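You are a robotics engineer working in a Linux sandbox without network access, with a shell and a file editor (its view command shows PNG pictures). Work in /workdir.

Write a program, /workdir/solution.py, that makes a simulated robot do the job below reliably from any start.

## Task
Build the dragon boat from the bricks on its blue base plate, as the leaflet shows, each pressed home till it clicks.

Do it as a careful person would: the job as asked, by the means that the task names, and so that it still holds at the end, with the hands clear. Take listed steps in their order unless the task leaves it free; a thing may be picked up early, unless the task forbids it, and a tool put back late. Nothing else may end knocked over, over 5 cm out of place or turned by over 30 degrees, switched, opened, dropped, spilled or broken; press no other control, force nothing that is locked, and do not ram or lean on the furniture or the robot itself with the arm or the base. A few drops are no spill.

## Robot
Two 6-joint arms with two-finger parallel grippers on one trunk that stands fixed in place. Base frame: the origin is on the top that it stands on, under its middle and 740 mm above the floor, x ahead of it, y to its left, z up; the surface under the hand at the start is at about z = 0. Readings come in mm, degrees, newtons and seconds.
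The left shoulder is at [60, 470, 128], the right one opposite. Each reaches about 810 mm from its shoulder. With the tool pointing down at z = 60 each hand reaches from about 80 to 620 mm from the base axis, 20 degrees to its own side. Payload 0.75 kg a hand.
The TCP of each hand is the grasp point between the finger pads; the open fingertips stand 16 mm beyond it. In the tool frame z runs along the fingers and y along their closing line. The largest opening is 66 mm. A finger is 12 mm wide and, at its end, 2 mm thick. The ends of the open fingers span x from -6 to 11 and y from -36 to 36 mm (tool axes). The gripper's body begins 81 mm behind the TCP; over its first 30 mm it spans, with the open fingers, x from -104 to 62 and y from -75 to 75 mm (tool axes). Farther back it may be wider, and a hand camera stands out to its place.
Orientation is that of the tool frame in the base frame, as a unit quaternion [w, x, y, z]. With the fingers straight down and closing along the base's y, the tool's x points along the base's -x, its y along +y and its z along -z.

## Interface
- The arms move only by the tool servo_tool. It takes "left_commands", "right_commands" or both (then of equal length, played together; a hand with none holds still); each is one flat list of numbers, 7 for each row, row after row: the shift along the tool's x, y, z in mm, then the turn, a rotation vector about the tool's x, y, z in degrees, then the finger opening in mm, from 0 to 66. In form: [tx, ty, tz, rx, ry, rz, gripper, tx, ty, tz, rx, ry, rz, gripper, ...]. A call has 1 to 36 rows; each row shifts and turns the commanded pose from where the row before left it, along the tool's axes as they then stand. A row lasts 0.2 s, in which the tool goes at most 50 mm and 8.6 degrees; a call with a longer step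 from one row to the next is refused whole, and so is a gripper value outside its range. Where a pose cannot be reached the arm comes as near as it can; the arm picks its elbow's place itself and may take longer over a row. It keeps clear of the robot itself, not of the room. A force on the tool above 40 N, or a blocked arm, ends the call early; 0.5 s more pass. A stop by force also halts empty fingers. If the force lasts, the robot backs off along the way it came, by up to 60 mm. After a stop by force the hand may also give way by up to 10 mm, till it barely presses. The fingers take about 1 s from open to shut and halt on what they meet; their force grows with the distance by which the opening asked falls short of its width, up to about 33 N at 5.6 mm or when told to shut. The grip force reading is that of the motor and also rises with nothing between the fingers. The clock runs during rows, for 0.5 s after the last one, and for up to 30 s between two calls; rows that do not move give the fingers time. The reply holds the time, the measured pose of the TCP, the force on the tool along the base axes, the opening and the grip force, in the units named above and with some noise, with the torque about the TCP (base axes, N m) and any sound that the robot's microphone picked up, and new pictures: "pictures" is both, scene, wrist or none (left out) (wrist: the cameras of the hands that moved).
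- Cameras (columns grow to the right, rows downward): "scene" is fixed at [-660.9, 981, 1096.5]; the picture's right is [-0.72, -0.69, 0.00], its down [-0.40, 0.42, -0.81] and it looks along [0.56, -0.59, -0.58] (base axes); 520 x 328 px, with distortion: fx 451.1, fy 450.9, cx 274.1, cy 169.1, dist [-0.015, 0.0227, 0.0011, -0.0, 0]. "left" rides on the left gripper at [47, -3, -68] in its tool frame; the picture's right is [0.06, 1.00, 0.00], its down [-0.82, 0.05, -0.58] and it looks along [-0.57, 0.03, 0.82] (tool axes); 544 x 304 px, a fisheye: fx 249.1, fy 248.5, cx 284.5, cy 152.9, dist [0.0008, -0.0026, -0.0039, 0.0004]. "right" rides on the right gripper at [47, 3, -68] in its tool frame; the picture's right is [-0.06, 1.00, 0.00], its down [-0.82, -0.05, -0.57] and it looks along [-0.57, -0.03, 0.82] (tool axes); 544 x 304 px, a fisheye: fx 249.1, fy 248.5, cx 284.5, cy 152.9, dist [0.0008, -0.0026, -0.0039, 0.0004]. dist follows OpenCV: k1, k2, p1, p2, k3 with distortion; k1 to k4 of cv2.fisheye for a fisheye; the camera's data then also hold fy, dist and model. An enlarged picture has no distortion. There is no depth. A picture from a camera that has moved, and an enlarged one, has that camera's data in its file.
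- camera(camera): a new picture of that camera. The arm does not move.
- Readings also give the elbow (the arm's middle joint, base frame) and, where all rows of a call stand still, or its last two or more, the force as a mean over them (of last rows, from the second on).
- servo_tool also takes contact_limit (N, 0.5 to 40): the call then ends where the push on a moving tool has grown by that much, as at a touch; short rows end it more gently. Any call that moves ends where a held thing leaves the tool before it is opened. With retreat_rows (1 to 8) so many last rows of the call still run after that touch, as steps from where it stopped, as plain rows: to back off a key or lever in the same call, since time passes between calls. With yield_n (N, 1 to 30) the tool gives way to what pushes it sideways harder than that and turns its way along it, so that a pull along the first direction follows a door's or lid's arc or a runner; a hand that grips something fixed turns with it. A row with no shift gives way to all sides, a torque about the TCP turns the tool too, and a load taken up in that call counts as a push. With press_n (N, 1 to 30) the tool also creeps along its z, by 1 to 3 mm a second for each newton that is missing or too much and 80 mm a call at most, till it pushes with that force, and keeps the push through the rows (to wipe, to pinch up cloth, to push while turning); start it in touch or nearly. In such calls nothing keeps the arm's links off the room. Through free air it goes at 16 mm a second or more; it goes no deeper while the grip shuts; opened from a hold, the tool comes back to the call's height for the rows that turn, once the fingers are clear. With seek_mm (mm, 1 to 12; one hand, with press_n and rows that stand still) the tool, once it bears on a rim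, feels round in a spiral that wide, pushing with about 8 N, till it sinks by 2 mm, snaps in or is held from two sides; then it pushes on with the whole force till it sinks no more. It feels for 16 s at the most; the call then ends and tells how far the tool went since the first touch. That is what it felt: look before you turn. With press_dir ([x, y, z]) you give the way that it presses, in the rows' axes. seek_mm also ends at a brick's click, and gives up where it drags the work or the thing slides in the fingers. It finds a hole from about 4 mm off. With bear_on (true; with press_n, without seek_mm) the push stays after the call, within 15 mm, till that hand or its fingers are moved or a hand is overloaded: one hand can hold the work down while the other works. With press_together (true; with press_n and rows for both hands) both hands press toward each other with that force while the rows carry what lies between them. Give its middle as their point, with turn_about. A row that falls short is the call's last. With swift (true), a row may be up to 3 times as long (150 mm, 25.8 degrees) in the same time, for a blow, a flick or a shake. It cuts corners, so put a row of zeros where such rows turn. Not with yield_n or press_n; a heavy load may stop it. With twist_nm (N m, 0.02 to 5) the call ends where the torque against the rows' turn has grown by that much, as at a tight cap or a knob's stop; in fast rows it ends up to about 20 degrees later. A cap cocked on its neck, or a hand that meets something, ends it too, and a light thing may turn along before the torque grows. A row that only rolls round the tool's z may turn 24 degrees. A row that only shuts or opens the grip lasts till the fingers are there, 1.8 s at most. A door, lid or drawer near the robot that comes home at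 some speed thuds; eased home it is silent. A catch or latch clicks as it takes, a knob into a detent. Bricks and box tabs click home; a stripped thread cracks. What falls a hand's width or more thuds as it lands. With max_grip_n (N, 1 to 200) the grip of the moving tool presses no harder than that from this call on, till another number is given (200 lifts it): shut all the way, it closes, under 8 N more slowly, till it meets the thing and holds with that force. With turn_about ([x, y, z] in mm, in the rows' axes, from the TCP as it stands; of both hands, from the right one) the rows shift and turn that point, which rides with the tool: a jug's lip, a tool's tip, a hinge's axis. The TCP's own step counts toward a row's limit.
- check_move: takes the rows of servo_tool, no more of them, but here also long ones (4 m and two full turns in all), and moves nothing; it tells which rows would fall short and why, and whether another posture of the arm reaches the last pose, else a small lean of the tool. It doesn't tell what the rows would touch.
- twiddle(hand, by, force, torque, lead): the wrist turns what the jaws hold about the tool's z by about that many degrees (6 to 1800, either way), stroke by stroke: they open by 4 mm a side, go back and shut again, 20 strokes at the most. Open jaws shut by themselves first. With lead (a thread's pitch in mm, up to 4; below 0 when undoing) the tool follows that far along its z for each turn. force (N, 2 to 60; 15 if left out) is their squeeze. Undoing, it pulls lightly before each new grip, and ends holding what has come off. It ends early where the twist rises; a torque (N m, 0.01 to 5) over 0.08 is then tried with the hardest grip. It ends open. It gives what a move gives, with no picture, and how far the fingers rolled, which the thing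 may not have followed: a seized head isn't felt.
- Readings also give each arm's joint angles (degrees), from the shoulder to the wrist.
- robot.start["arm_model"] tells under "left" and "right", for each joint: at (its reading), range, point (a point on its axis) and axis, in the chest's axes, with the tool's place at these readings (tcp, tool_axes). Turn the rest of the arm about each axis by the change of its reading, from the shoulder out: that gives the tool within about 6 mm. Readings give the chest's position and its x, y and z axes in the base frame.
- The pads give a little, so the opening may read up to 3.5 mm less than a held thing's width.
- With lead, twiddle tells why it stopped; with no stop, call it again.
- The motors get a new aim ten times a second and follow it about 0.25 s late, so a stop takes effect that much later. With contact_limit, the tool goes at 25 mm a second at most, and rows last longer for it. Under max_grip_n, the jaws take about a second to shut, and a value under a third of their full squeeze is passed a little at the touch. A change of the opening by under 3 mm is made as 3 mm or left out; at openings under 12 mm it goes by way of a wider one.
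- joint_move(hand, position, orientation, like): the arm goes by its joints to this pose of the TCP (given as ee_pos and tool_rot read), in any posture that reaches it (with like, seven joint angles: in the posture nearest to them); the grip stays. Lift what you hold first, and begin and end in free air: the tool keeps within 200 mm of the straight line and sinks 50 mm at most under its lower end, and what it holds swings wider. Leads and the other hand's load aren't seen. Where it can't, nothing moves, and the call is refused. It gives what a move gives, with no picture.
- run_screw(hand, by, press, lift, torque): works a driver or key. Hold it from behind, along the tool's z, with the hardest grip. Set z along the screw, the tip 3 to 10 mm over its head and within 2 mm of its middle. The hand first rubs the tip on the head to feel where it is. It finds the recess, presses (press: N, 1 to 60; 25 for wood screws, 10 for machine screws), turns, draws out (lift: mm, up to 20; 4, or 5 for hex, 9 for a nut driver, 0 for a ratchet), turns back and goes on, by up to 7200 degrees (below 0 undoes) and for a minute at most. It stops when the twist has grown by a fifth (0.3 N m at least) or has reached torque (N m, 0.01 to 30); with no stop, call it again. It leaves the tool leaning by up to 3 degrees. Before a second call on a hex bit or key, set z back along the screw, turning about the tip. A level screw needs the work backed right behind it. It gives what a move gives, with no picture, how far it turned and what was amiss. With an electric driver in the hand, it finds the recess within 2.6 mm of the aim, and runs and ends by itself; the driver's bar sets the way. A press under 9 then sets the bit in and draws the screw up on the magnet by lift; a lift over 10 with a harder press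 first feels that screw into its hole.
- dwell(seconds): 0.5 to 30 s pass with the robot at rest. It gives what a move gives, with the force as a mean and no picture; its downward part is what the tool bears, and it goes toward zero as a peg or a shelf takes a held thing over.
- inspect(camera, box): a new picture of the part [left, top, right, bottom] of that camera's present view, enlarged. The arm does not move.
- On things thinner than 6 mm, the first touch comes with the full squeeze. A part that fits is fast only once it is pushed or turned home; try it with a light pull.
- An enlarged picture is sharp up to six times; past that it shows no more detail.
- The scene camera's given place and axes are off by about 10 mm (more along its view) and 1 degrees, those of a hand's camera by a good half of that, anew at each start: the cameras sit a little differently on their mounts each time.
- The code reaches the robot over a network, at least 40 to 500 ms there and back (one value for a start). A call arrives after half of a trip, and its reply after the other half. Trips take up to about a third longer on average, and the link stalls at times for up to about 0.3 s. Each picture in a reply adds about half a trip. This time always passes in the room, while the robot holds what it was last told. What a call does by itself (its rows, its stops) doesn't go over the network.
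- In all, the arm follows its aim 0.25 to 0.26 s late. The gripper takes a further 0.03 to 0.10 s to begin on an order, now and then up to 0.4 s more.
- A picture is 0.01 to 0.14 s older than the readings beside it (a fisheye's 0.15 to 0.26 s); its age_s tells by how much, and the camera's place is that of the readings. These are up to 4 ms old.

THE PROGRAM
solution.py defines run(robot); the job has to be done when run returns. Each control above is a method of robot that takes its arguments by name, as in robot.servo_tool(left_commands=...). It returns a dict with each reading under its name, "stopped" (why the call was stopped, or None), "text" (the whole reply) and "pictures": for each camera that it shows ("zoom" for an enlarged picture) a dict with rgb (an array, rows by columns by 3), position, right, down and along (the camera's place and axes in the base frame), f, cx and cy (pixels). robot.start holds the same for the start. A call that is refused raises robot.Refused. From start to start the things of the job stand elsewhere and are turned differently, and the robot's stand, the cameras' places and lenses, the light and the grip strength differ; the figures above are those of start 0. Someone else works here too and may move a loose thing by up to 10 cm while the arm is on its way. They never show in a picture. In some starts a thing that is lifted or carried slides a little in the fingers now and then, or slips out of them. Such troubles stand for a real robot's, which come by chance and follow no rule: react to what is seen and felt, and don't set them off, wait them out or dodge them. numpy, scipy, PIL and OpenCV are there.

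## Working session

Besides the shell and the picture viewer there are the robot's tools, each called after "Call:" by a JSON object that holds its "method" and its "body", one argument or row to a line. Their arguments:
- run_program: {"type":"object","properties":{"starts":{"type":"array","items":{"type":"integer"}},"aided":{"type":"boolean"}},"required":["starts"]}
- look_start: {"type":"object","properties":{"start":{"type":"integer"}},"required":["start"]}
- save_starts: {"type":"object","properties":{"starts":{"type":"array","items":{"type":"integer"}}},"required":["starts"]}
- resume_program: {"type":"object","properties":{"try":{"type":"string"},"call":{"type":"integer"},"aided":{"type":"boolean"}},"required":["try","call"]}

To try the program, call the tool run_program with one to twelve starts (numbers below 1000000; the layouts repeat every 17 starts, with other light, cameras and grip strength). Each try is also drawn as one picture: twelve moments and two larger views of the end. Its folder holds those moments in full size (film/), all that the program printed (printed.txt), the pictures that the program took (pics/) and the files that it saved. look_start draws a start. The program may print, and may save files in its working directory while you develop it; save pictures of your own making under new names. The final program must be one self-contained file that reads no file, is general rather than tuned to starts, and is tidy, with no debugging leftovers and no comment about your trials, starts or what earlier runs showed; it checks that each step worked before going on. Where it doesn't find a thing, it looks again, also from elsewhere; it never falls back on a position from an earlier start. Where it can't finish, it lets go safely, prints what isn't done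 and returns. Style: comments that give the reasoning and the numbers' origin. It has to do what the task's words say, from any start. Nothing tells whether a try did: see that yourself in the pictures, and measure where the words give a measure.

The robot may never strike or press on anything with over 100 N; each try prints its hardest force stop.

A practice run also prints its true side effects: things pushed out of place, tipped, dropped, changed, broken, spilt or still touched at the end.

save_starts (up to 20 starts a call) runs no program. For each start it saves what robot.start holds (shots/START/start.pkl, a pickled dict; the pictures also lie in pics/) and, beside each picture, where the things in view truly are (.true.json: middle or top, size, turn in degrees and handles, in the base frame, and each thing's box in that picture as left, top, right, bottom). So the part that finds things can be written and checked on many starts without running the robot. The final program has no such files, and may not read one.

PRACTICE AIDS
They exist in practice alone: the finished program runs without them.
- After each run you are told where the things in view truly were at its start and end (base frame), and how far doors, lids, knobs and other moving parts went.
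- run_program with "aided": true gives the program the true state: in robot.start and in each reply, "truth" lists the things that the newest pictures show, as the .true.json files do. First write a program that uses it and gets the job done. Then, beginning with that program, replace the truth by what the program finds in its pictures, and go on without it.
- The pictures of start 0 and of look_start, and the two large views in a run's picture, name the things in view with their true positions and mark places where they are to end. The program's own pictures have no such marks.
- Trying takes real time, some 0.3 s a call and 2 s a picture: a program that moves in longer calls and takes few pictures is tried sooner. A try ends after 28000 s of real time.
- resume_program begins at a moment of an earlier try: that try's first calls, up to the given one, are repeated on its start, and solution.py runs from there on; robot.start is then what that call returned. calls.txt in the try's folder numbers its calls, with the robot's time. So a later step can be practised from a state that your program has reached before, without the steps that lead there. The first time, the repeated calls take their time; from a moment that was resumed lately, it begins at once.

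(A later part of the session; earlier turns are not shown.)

```bash
cd /workdir && ls && wc -l dev/src/*.py solution.py && cat dev/exp/lim.py
```

```text
dev
pics
runs
shots
solution.py
start0
tmp
    72 dev/src/10_geom.py
   169 dev/src/20_shapes.py
   127 dev/src/30_vision.py
   134 dev/src/35_recognise.py
    81 dev/src/36_toppled.py
   270 dev/src/40_arm.py
    50 dev/src/50_calibrate.py
   197 dev/src/60_scene.py
   216 dev/src/70_plan.py
   503 dev/src/80_builder.py
    12 dev/src/90_run.py
  1914 solution.py
  3745 total
LIMIT[:]=[21,2600,6]
_step=Builder.step
def step(s):
    top=[p for p in s.scene.loose if quarters(p.T)]
    if top and not s.scene.built and not any(a.load for a in s.arms) and s.scene.lost is None and NM[0]<3: s.take(top,s.scene.plate); s.put_down(next(a for a in s.arms if a.load),s.scene.plate)
    else: _step(s)
Builder.step=step
```

```bash
cd /workdir && cat dev/src/80_builder.py dev/src/90_run.py
```

```text
# ---------------------------------------------------------------- building
# Looks that cover the mat and its surroundings; each takes in about 300 mm.
SURVEY = [np.array([x, side * y, MAT]) for side in (1, -1)
          for x, y in ((190, 70), (190, 210), (230, 350), (400, 350), (400, 210), (400, 70))]
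# (distance, yaw, tilt) of the looks at the plate that tell the arms' errors: they work every joint.
CALIBRATION_VIEWS = ((270, 0, (0, 0)), (230, 60, (0, 0)), (230, -60, (0, 0)), (230, 0, (18, 0)), (230, 0, (-18, 0)),
                     (240, 20, (0, -20)), (230, -20, (0, 15)), (240, 120, (0, -10)), (240, -120, (0, -10)))
# Resting on the studs, a brick is STUD_H above its place. Within about 0.5 mm of it, their rounded tops let it
# drop by 0.9 mm: below this height it has caught.
CAUGHT = 3.6
# Where it is slid to, in two rounds (mm along and across the boat): its place as seen, then all round that.
FEELING = (((0, 0), (-0.9, 0)), ((0, 0.8), (0.9, 0), (0, -0.8), (-0.9, 0)))


class Unfinished(Exception):
    """The job cannot be carried on."""


def offset(T, slot):
    """How far a pose on the plate is from a slot: along the boat, across it and up."""
    return T[:3, 3] - slot[:3, 3]


class Builder:
    def __init__(self, robot):
        self.scene, self.link = Scene(), Link(robot)
        self.arms = [Arm(self.link, 'left'), Arm(self.link, 'right')]
        self.fast = 0       # the link's count of clicks when the last brick had been built in

    # ------------------------------------------------------------ getting about

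    def go(self, arm, goal, with_boat=False):
        """Moves to a pose, as low as leaves 12 mm between the hand, its load and all that is known."""
        scene, points = self.scene, hand_points(max(arm.grip, arm.opening))
        if arm.load:
            points = np.vstack([points, apply(arm.load.T, arm.load.kind.outline[::3])])
        if with_boat:
            points = np.vstack([points, apply(inverse(arm.tool) @ scene.plate, BASE.outline[::3])])
        routes = []
        for height in np.arange(min(arm.tool[2, 3], goal[2, 3]), 330, 8):
            up, over = (shift(z=max(0, height - T[2, 3])) @ T for T in (arm.tool, goal))
            room = scene.room([up] + arm.line(up, over, 80), points, scene.boat if with_boat else None).min()
            routes.append((min(room, 12), up, over))
            if room >= 12:
                break
        _, up, over = max(routes, key=lambda route: round(route[0]))
        for T in (up, over, goal):
            if off_by(arm.tool, T) > 3:
                arm.move(T, 60 if with_boat else 150)

    def park(self, arm):
        home = flat(260, 340 * arm.sign, 220, 0) @ DOWN
        if off_by(arm.tool, home) > 40:
            self.go(arm, home)

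    def travel(self, arm, goal):
        """Only one arm is over the work at a time."""
        self.park(next(other for other in self.arms if other is not arm))
        self.go(arm, goal)

    def nearest(self, point):
        return min(self.arms, key=lambda arm: (not arm.load, norm(point - arm.shoulder)))

    # ------------------------------------------------------------ looking

    def look_at(self, arm, target, distance=260, yaw=0, tilt=(0, 0)):
        """A wide picture of the target, or None if the arm has no safe pose for it."""
        for T in arm.viewpoints(target, distance, yaw, tilt):
            if arm.reaches(T) and T[2, 3] > 90 and self.scene.room([T], hand_points(66))[0] > 20:
                self.travel(arm, T)
                return arm.look(WIDE)
        return None

    def find_boat(self):
        """Looks for the plate where it last was, then all over the mat, following any blue that shows."""
        scene = self.scene
        for target in ([] if scene.plate is None else [scene.plate[:3, 3]]) + SURVEY:
            for _ in range(2):
                picture = self.look_at(self.nearest(target), target, 290)
                if picture is None:
                    break
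                if scene.note_boat(picture):
                    return picture
                blue = np.argwhere(has_colour(picture.rgb, 'blue') & (picture.free > 0))[:, ::-1]
                if len(blue) < 2000:
                    break
                target = np.median(picture.on_level(blue, MAT), 0)
                if scene.plate is not None:
                    scene.plate = pose(scene.plate[:3, :3], target)
        raise Unfinished('the base plate is not to be found')

    def calibrate(self):
        """Works out each camera's mount from its fingers, and the joints' errors from looks at the plate."""
        for arm in self.arms:
            self.park(arm)
            for distance in (230, 180, 280, 200):
                self.look_at(arm, SURVEY[1] * [1.5, arm.sign, 1], distance)
                if find_fingers(arm):
                    break
            else:
                raise Unfinished(f'the {arm.side} camera does not show its fingers')
        self.find_boat()
        sightings = []
        for arm, view in itertools.product(self.arms, CALIBRATION_VIEWS):
            picture = self.look_at(arm, self.scene.plate[:3, 3], *view)
            if picture and self.scene.note_boat(picture):
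                sightings.append((arm, arm.joints, inverse(picture.eye) @ self.scene.plate))
                self.scene.plate, worst = solve_arms(self.arms, [sightings])
            elif picture:
                self.find_boat()
        if any(sum(seer is arm for seer, _, _ in sightings) < 3 for arm in self.arms):
            raise Unfinished('the base plate does not show well enough to calibrate the arms')
        if worst > 3:
            # The plate was moved between two of the looks, or one of them misled: find out which.
            groupings = ([[sightings[:n], sightings[n:]] for n in range(1, len(sightings))]
                         + [[sightings[:n] + sightings[n + 1:]] for n in range(len(sightings))])
            solve_arms(self.arms, min(groupings, key=lambda series: solve_arms(self.arms, series)[1]))
            self.find_boat()

    def survey(self):
        pictures = []
        for target in SURVEY[::-1]:
            picture = self.look_at(self.nearest(target), target)
            if picture:
                self.scene.note_bricks(picture)
                pictures.append(picture)
        self.scene.mat = find_mat(pictures)
        for picture in pictures:
            self.note_strays(picture)

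    def note_strays(self, picture):
        """Takes a second, slanting look at whatever in a picture may be a missing brick that does not stand
        upright. It looks at the studs or at the hollow underside, for from above the two are easily confused."""
        scene = self.scene
        for kind in scene.missing():
            for stray in scene.find_strays(picture, kind):
                arm = self.nearest(stray.middle)
                yaw = (np.degrees(np.arctan2(stray.T[1, 2], stray.T[0, 2])) - arm.outward(stray.middle) + 90) % 180 - 90
                second = self.look_at(arm, stray.middle, 200, yaw, (0, -25))
                T = scene.find_again(second, stray) if second else None
                if T is not None:
                    scene.add_loose(Part(kind, T))
                if kind not in scene.missing():
                    break

    def search(self):
        """Looks for missing bricks: first round where one was lost, then everywhere."""
        scene, targets = self.scene, SURVEY
        if scene.lost is not None:
            lost, scene.lost = np.r_[scene.lost[:2], MAT], None
            targets = [lost] + sorted([lost + 70 * np.array(way) for way in SIDEWAYS] + SURVEY,
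                                      key=lambda target: (self.nearest(target) is not self.nearest(lost),
                                                          norm(target - lost)))
        # Light glares on a brick from one side only, so a second round looks from another.
        for yaw, target in itertools.product((0, 50), targets):
            picture = self.look_at(self.nearest(target), target, 290 if scene.over_plate(target, 40) else 260, yaw)
            if picture:
                if scene.over_plate(target, 60) and scene.note_boat(picture):
                    scene.note_bricks(picture, scene.todo[0][1][2, 3])
                scene.note_bricks(picture)
                self.note_strays(picture)
            if not scene.missing():
                return

    def watch_boat(self, arm):
        """A close picture that shows the boat where it was."""
        before, picture = self.scene.plate, arm.look(CLOSE)
        if not self.scene.note_boat(picture) or off_by(self.scene.plate, before) > 12:
            raise Mishap('the boat is not where it was seen')
        return picture

    def watch(self, arm):
        """The load's pose on the plate. One picture shows both, so the arm's errors drop out."""
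        self.watch_boat(arm)
        if arm.load.doubts:
            raise Mishap(f'the {arm.load.kind.name} does not show in the fingers')
        return inverse(self.scene.plate) @ arm.held

    # ------------------------------------------------------------ handling

    def take(self, parts, berth):
        """Closes in on the handiest of the parts, looking again at each stage, and grips and lifts it."""
        scene = self.scene
        neighbours = [other for other in scene.loose if any(norm(other.middle - part.middle) < 70 for part in parts)]
        hold = choose_hold(scene, self.arms, parts, berth) or choose_hold(scene, self.arms, neighbours, berth)
        if hold is None:
            scene.lose(parts[0])
            raise Mishap(f'the {parts[0].kind.name} cannot be reached where it was seen')
        arm, part, T, grip, kind = hold.arm, hold.part, hold.T, hold.grip, hold.part.kind
        width = width_in(kind, grip)
        arm.grip = 66
        self.travel(arm, T @ grip @ shift(z=-45))
        picture = arm.look(CLOSE)
        found = [X for _, X, _ in recognise(picture, [kind], T[2, 3]) if off_by(like(X, kind, T), T) < 20]
        found = found[0] if found else scene.find_again(picture, part)
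        if found is not None:
            if off_by(like(found, kind, T), T) > 20:
                part.T = found
                raise Mishap(f'the {kind.name} lies otherwise than it was seen')
            T = like(found, kind, T)
        arm.grip = opening_for(scene, T @ grip, width, part)[0]
        for height in (45, 24, 0):
            # The tighter the opening, the truer the aim has to be.
            within = min(1.5, (arm.grip - width) / 2 - 0.5)
            for _ in range(4):
                if height < 45:
                    arm.move(T @ grip @ shift(z=-height), 60, within=0.7 * within)
                    picture = arm.look(CLOSE)
                T, quality = fit_in_place(picture, kind, T, (3,) * 6)
                if quality < 0.55:
                    scene.lose(part)
                    raise Mishap(f'the {kind.name} is not where it was seen')
                part.T, miss = T, off_by(arm.tool, T @ grip @ shift(z=-height))
                if height == 45 or miss < within:
                    break
            else:
                if miss > 4:
                    raise Mishap(f'the fingers do not get down to the {kind.name}')
        # Closing centres the part and squares it to the pads; the rest of its offset stays.
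        rest = six(inverse(arm.tool) @ T @ grip) * [1, 0, 1, 0, 1, kind.form == 'round']
        opening = arm.grip
        arm.set_grip(0)
        if abs(arm.opening + PADS - width) > 3.5:
            arm.set_grip(opening)
            raise Mishap(f'the fingers did not close properly on the {kind.name}')
        scene.loose.remove(part)
        arm.load = Part(kind, nudge(rest) @ inverse(grip))
        arm.move(shift(z=ABOVE) @ arm.tool, 80)
        arm.look(CLOSE)

    def let_go(self, arm, play, T):
        """Opens by that much more than the load is wide and draws clear. The load is expected to stay at T."""
        part, arm.load = Part(arm.load.kind, T), None
        self.scene.loose.append(part)
        arm.set_grip(min(arm.opening + PADS + play, 66))
        arm.move(arm.tool @ shift(z=-ABOVE), 60)
        return part

    def put_down(self, arm, berth):
        scene, kind = self.scene, arm.load.kind
        spot = choose_spot(scene, self.arms, arm, berth)
        if spot is None:
            raise Unfinished(f'there is no room to put down the {kind.name}')
        release, settled = spot
        self.travel(arm, shift(z=ABOVE) @ release @ inverse(arm.load.T))
        scene.note_bricks(arm.look(CLOSE))
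        if scene.room([settled], kind.outline)[0] < 2:
            raise Mishap(f'something lies where the {kind.name} was to be put down')
        arm.move(shift(z=-1.5) @ release @ inverse(arm.load.T), 50)
        self.let_go(arm, 8, settled)
        scene.note_bricks(arm.look(CLOSE))

    def carry_boat(self, berth):
        """Lifts the plate, with whatever is built on it, and lays it at the berth."""
        scene = self.scene
        choice = choose_boat_grip(scene, self.arms, berth)
        if choice is None:
            raise Unfinished('the base plate lies where it can neither be built on nor be moved')
        arm, grip, opening = choice
        arm.grip = opening
        self.travel(arm, scene.plate @ grip @ shift(z=-45))
        self.watch_boat(arm)
        for height in (10, 10, 0, 0):
            arm.move(scene.plate @ grip @ shift(z=-height), 60, within=0.8)
            self.watch_boat(arm)
        arm.set_grip(0)
        try:
            if arm.opening < opening - 15:
                raise Mishap('the fingers did not close properly on the boat')
            held = inverse(arm.tool) @ scene.plate
            arm.move(shift(z=12) @ arm.tool, 40)
            scene.plate = arm.tool @ held
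            self.go(arm, shift(z=12) @ berth @ inverse(held), with_boat=True)
            arm.move(berth @ inverse(held), 40)
            scene.plate = berth
        finally:
            arm.set_grip(opening + 1)
        arm.move(shift(z=45) @ arm.tool, 60)
        self.find_boat()
        if not scene.built:
            scene.plate = like(scene.plate, BASE, turn(z=-90))

    # ------------------------------------------------------------ pressing home

    def line_up(self, arm, place):
        """Brings the load to a pose on the plate by eye."""
        for _ in range(4):
            arm.move(self.scene.plate @ place @ inverse(arm.load.T), 60, within=1.3)
            miss = off_by(self.watch(arm), place)
            if not fit_to_press(arm.load.kind, inverse(arm.load.T)):
                raise Mishap(f'the {arm.load.kind.name} has slid in the fingers')
            if miss < 1.8:
                return
        if miss > 5:
            raise Mishap(f'the {arm.load.kind.name} does not line up with its place')

    def slide(self, arm, slot, spot, low):
        """Slides the load on the studs to a spot near its place, going by the joints' readings.
        Returns whether it dropped below the height `low` on the way."""
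        plate = self.scene.plate
        for number in range(6):
            T = inverse(plate) @ arm.held
            off = offset(T, slot)
            way = spot - off[:2]
            if off[2] < low and norm(off[:2]) < 1.3:
                return True
            if norm(way) < 0.3 or number == 5:
                return False
            # Friction holds it back by about a millimetre, and going a little too far does no harm.
            way += (0.5 if number else 1.0) * unit(way)
            arm.rub(plate[:2, :2] @ way, wrap(heading(slot) - heading(T)), afresh=number == 0)

    def find_studs(self, arm, slot):
        """Slides the load over the studs till it drops onto them. Returns whether it seems to have."""
        for number in range(len(FEELING) + 1):
            off = offset(self.watch(arm), slot)
            if off[2] < CAUGHT and norm(off[:2]) < 0.8:
                return True
            if number == len(FEELING) or norm(off[:2]) > 5:
                return False
            if number or off[2] > STUD_H:
                # Perhaps it hardly touches. Half of a newton takes it half a millimetre lower.
                arm.bear(1.5 + max(0, off[2] - STUD_H))
                off = offset(inverse(self.scene.plate) @ arm.held, slot)
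            if any(self.slide(arm, slot, spot, min(off[2] - 0.4, CAUGHT)) for spot in FEELING[number]):
                return True

    def drive_home(self, arm, slot):
        """Pushes ever harder till the load clicks. Returns False if it still stands on top of the studs."""
        def height():
            return offset(inverse(self.scene.plate) @ arm.held, slot)[2]

        def has_sunk():
            # Studs that have not caught give by 0.4 mm at most. No mishap is raised here: lifting a brick
            # that is half way home would lift the boat.
            self.scene.note_boat(arm.look(CLOSE))
            return height() < max(start - 0.55, 2.0)

        start, fast, force = height(), self.link.fast, 14
        while not arm.push(self.scene.plate @ slot @ inverse(arm.load.T), force) and self.link.fast <= fast:
            more = min(6, 38 - arm.force, 44 - force)     # a reading of 40 N would stop the arm
            if more < 1.5 or force > 25 and not has_sunk():
                break
            force += more
        return self.link.fast > fast or has_sunk()

    def press_home(self, arm):
        scene = self.scene
        kind, slot = scene.todo[0]
        # The brick lands a little toward the head, so that its drop can be felt against the height it
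        # had there. That also keeps it from rubbing down a neighbour and shoving the light plate about.
        beside = scene.bricks.holds([apply(slot, kind.corners)[:, 0].min() - 2, 0, slot[2, 3] + kind.height / 2])
        start = shift(x=2.0 if beside else 1.5) @ slot
        self.travel(arm, shift(z=ABOVE) @ scene.plate @ start @ inverse(arm.load.T))
        self.watch(arm)
        if beside:
            self.line_up(arm, shift(z=ABOVE - 3) @ start)
        for _ in range(4):
            self.line_up(arm, shift(z=STUD_H + 3) @ start)
            arm.touch_down(scene.plate @ shift(z=STUD_H) @ start @ inverse(arm.load.T))
            home = self.find_studs(arm, slot) and self.drive_home(arm, slot)
            arm.ease()
            if home:
                # Beside an oar the fingers stand between studs, and would jam on them if opened wider.
                return self.confirm(self.let_go(arm, 1.8 if kind is BROWN else 12, scene.plate @ slot))
        raise Mishap(f'the {kind.name} does not find its studs')

    def hover(self, spot, height, opening):
        """Brings the handiest pair of fingertips over a pose on the plate. Returns the arm and its grip there."""
        plate = self.scene.plate
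        arm, grip = min(((arm, spot @ grip_at((0, 0, 0), yaw)) for arm in self.arms for yaw in (0, 180)),
                        key=lambda way: (not can_work(way[0], plate @ way[1]), off_by(way[0].tool, plate @ way[1])))
        arm.grip = opening
        self.travel(arm, plate @ grip @ shift(z=-height))
        return arm, grip

    def tamp(self, kind, slot):
        """Presses a brick with a fingertip on each of a column's two studs, at both ends of what bears it."""
        columns = [x for x in kind.studs[:, 0] if self.scene.boat.holds(apply(slot, [x, 0, -2]))]
        for x in {min(columns), max(columns)}:
            arm, grip = self.hover(slot @ shift(x, 0, kind.height + STUD_H), 20, opening=PITCH - 3)
            for height in (20, 7):
                arm.move(self.scene.plate @ grip @ shift(z=-height), 60, within=1.0)
                self.watch_boat(arm)
            fast = self.link.fast
            for force in (10, 18, 26):
                if arm.push(self.scene.plate @ grip, force) or self.link.fast > fast:
                    break
            arm.ease()
            arm.move(shift(z=20) @ arm.tool, 60)

    def confirm(self, part):
        """Checks that a brick that lies at its place is level with it and has clicked; if not, presses it again."""
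        scene = self.scene
        kind, slot = scene.todo[0]
        for tamped in range(3):
            arm, _ = self.hover(slot @ shift(*grip_point(kind)), ABOVE, opening=44)
            seen = like(inverse(scene.plate) @ part.T, kind, slot)
            picture = self.watch_boat(arm)
            T, quality = max((fit_in_place(picture, kind, scene.plate @ X, (3,) * 6) for X in (slot, seen)),
                             key=lambda entry: entry[1])
            if quality < 0.45:
                scene.lose(part)
                raise Mishap(f'the {kind.name} does not show at its place')
            part.T, off = T, offset(inverse(scene.plate) @ T, slot)
            if off[2] < 1.2 and norm(off[:2]) < 1.5 and (self.link.fast > self.fast or tamped == 2):
                self.fast = self.link.fast
                return scene.add_built(part)
            if off[2] > 2.5 and (tamped or norm(off[:2]) > 1):
                return self.take([part], scene.plate)
            if tamped < 2:
                self.tamp(kind, slot)
        raise Mishap(f'the {kind.name} does not go home')

    # ------------------------------------------------------------ the job

    def step(self):
        """Does the one thing that is due next, going by what is held and where things were last seen."""
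        scene = self.scene
        kind, slot = scene.todo[0]
        berth = choose_berth(scene, self.arms)
        holder = next((arm for arm in self.arms if arm.load), None)
        placed = [part for part in scene.of_kind(kind)
                  if off_by(like(part.T, kind, scene.plate @ slot), scene.plate @ slot) < 8]
        # Bricks that have fallen on the plate, or that lie where it has to go, are cleared first.
        clutter = ([part for part in scene.loose if scene.over_plate(part.middle)]
                   or berth is not scene.plate and in_the_way(scene, berth))
        if holder:
            if (berth is scene.plate and not clutter and holder.load.kind is kind and holder.load.doubts < 3
                    and can_press(holder, kind, inverse(holder.load.T), berth @ slot)):
                self.press_home(holder)
            else:
                self.put_down(holder, berth)
        elif scene.lost is not None or not scene.of_kind(kind):
            self.search()
            if not scene.of_kind(kind):
                raise Unfinished(f'no {kind.name} is to be found')
        elif placed:
            self.confirm(placed[0])
        elif clutter or berth is scene.plate:
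            self.take(clutter or scene.of_kind(kind), berth)
        else:
            self.carry_boat(berth)

    def finish(self):
        """Presses the top of each tower if a joint has been heard to pop, and takes a last look at the boat."""
        scene = self.scene
        tops = [(kind, slot) for kind, slot in scene.built if not any(map(scene.bricks.holds, apply(slot, kind.studs)))]
        for kind, slot in tops:
            if self.link.fast < len(scene.built):
                self.tamp(kind, slot)
        picture = self.find_boat()
        for kind, slot in tops:
            T, quality = fit_in_place(picture, kind, scene.plate @ slot, (1,) * 6)
            if quality < 0.45 or off_by(T, scene.plate @ slot) > 3:
                raise Unfinished(f'the {kind.name} no longer shows at its place')
        if self.link.fast < len(scene.built):
            raise Unfinished('all bricks are in their places, but not all were heard to click')

    def recover(self):
        """Draws clear after a mishap, and finds out what is still held and where the boat is."""
        for arm in self.arms:
            if arm.tool[2, 3] < 200:
                arm.back_off()
            if arm.load and arm.opening < 10:       # no brick is under 15 mm wide
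                self.scene.lost, arm.load = arm.held[:3, 3], None
                arm.set_grip(66)
        self.find_boat()

    def build(self):
        scene, troubled, tries = self.scene, False, 0
        while True:
            # Righting a toppled brick, or clearing a berth for the plate, takes a dozen steps.
            done, tries = len(scene.built), tries + 1
            if tries > 24:
                raise Unfinished('too many tries have come to nothing')
            try:
                if troubled:
                    self.recover()
                troubled = False
                if scene.mat is None:
                    self.calibrate()
                    self.survey()
                elif scene.todo:
                    self.step()
                else:
                    return self.finish()
            except Mishap as mishap:
                print(f'Trying again: {mishap}.')
                troubled = True
            tries *= len(scene.built) == done

    def withdraw(self):
        """Puts down what is held, and takes the hands clear."""
        for arm in self.arms:
            try:
                if arm.load:
                    self.put_down(arm, self.scene.plate)
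                self.park(arm)
            except (Mishap, Unfinished) as reason:
                print(f'The {arm.side} hand stays where it is: {reason}.')


def run(robot):
    builder = Builder(robot)
    try:
        builder.build()
        print('The dragon boat is built.')
    except Unfinished as reason:
        print(f'Not finished: {reason}.')
        if builder.scene.todo:
            print('Still to be put on:', ', '.join(kind.name for kind, _ in builder.scene.todo) + '.')
    builder.withdraw()
```

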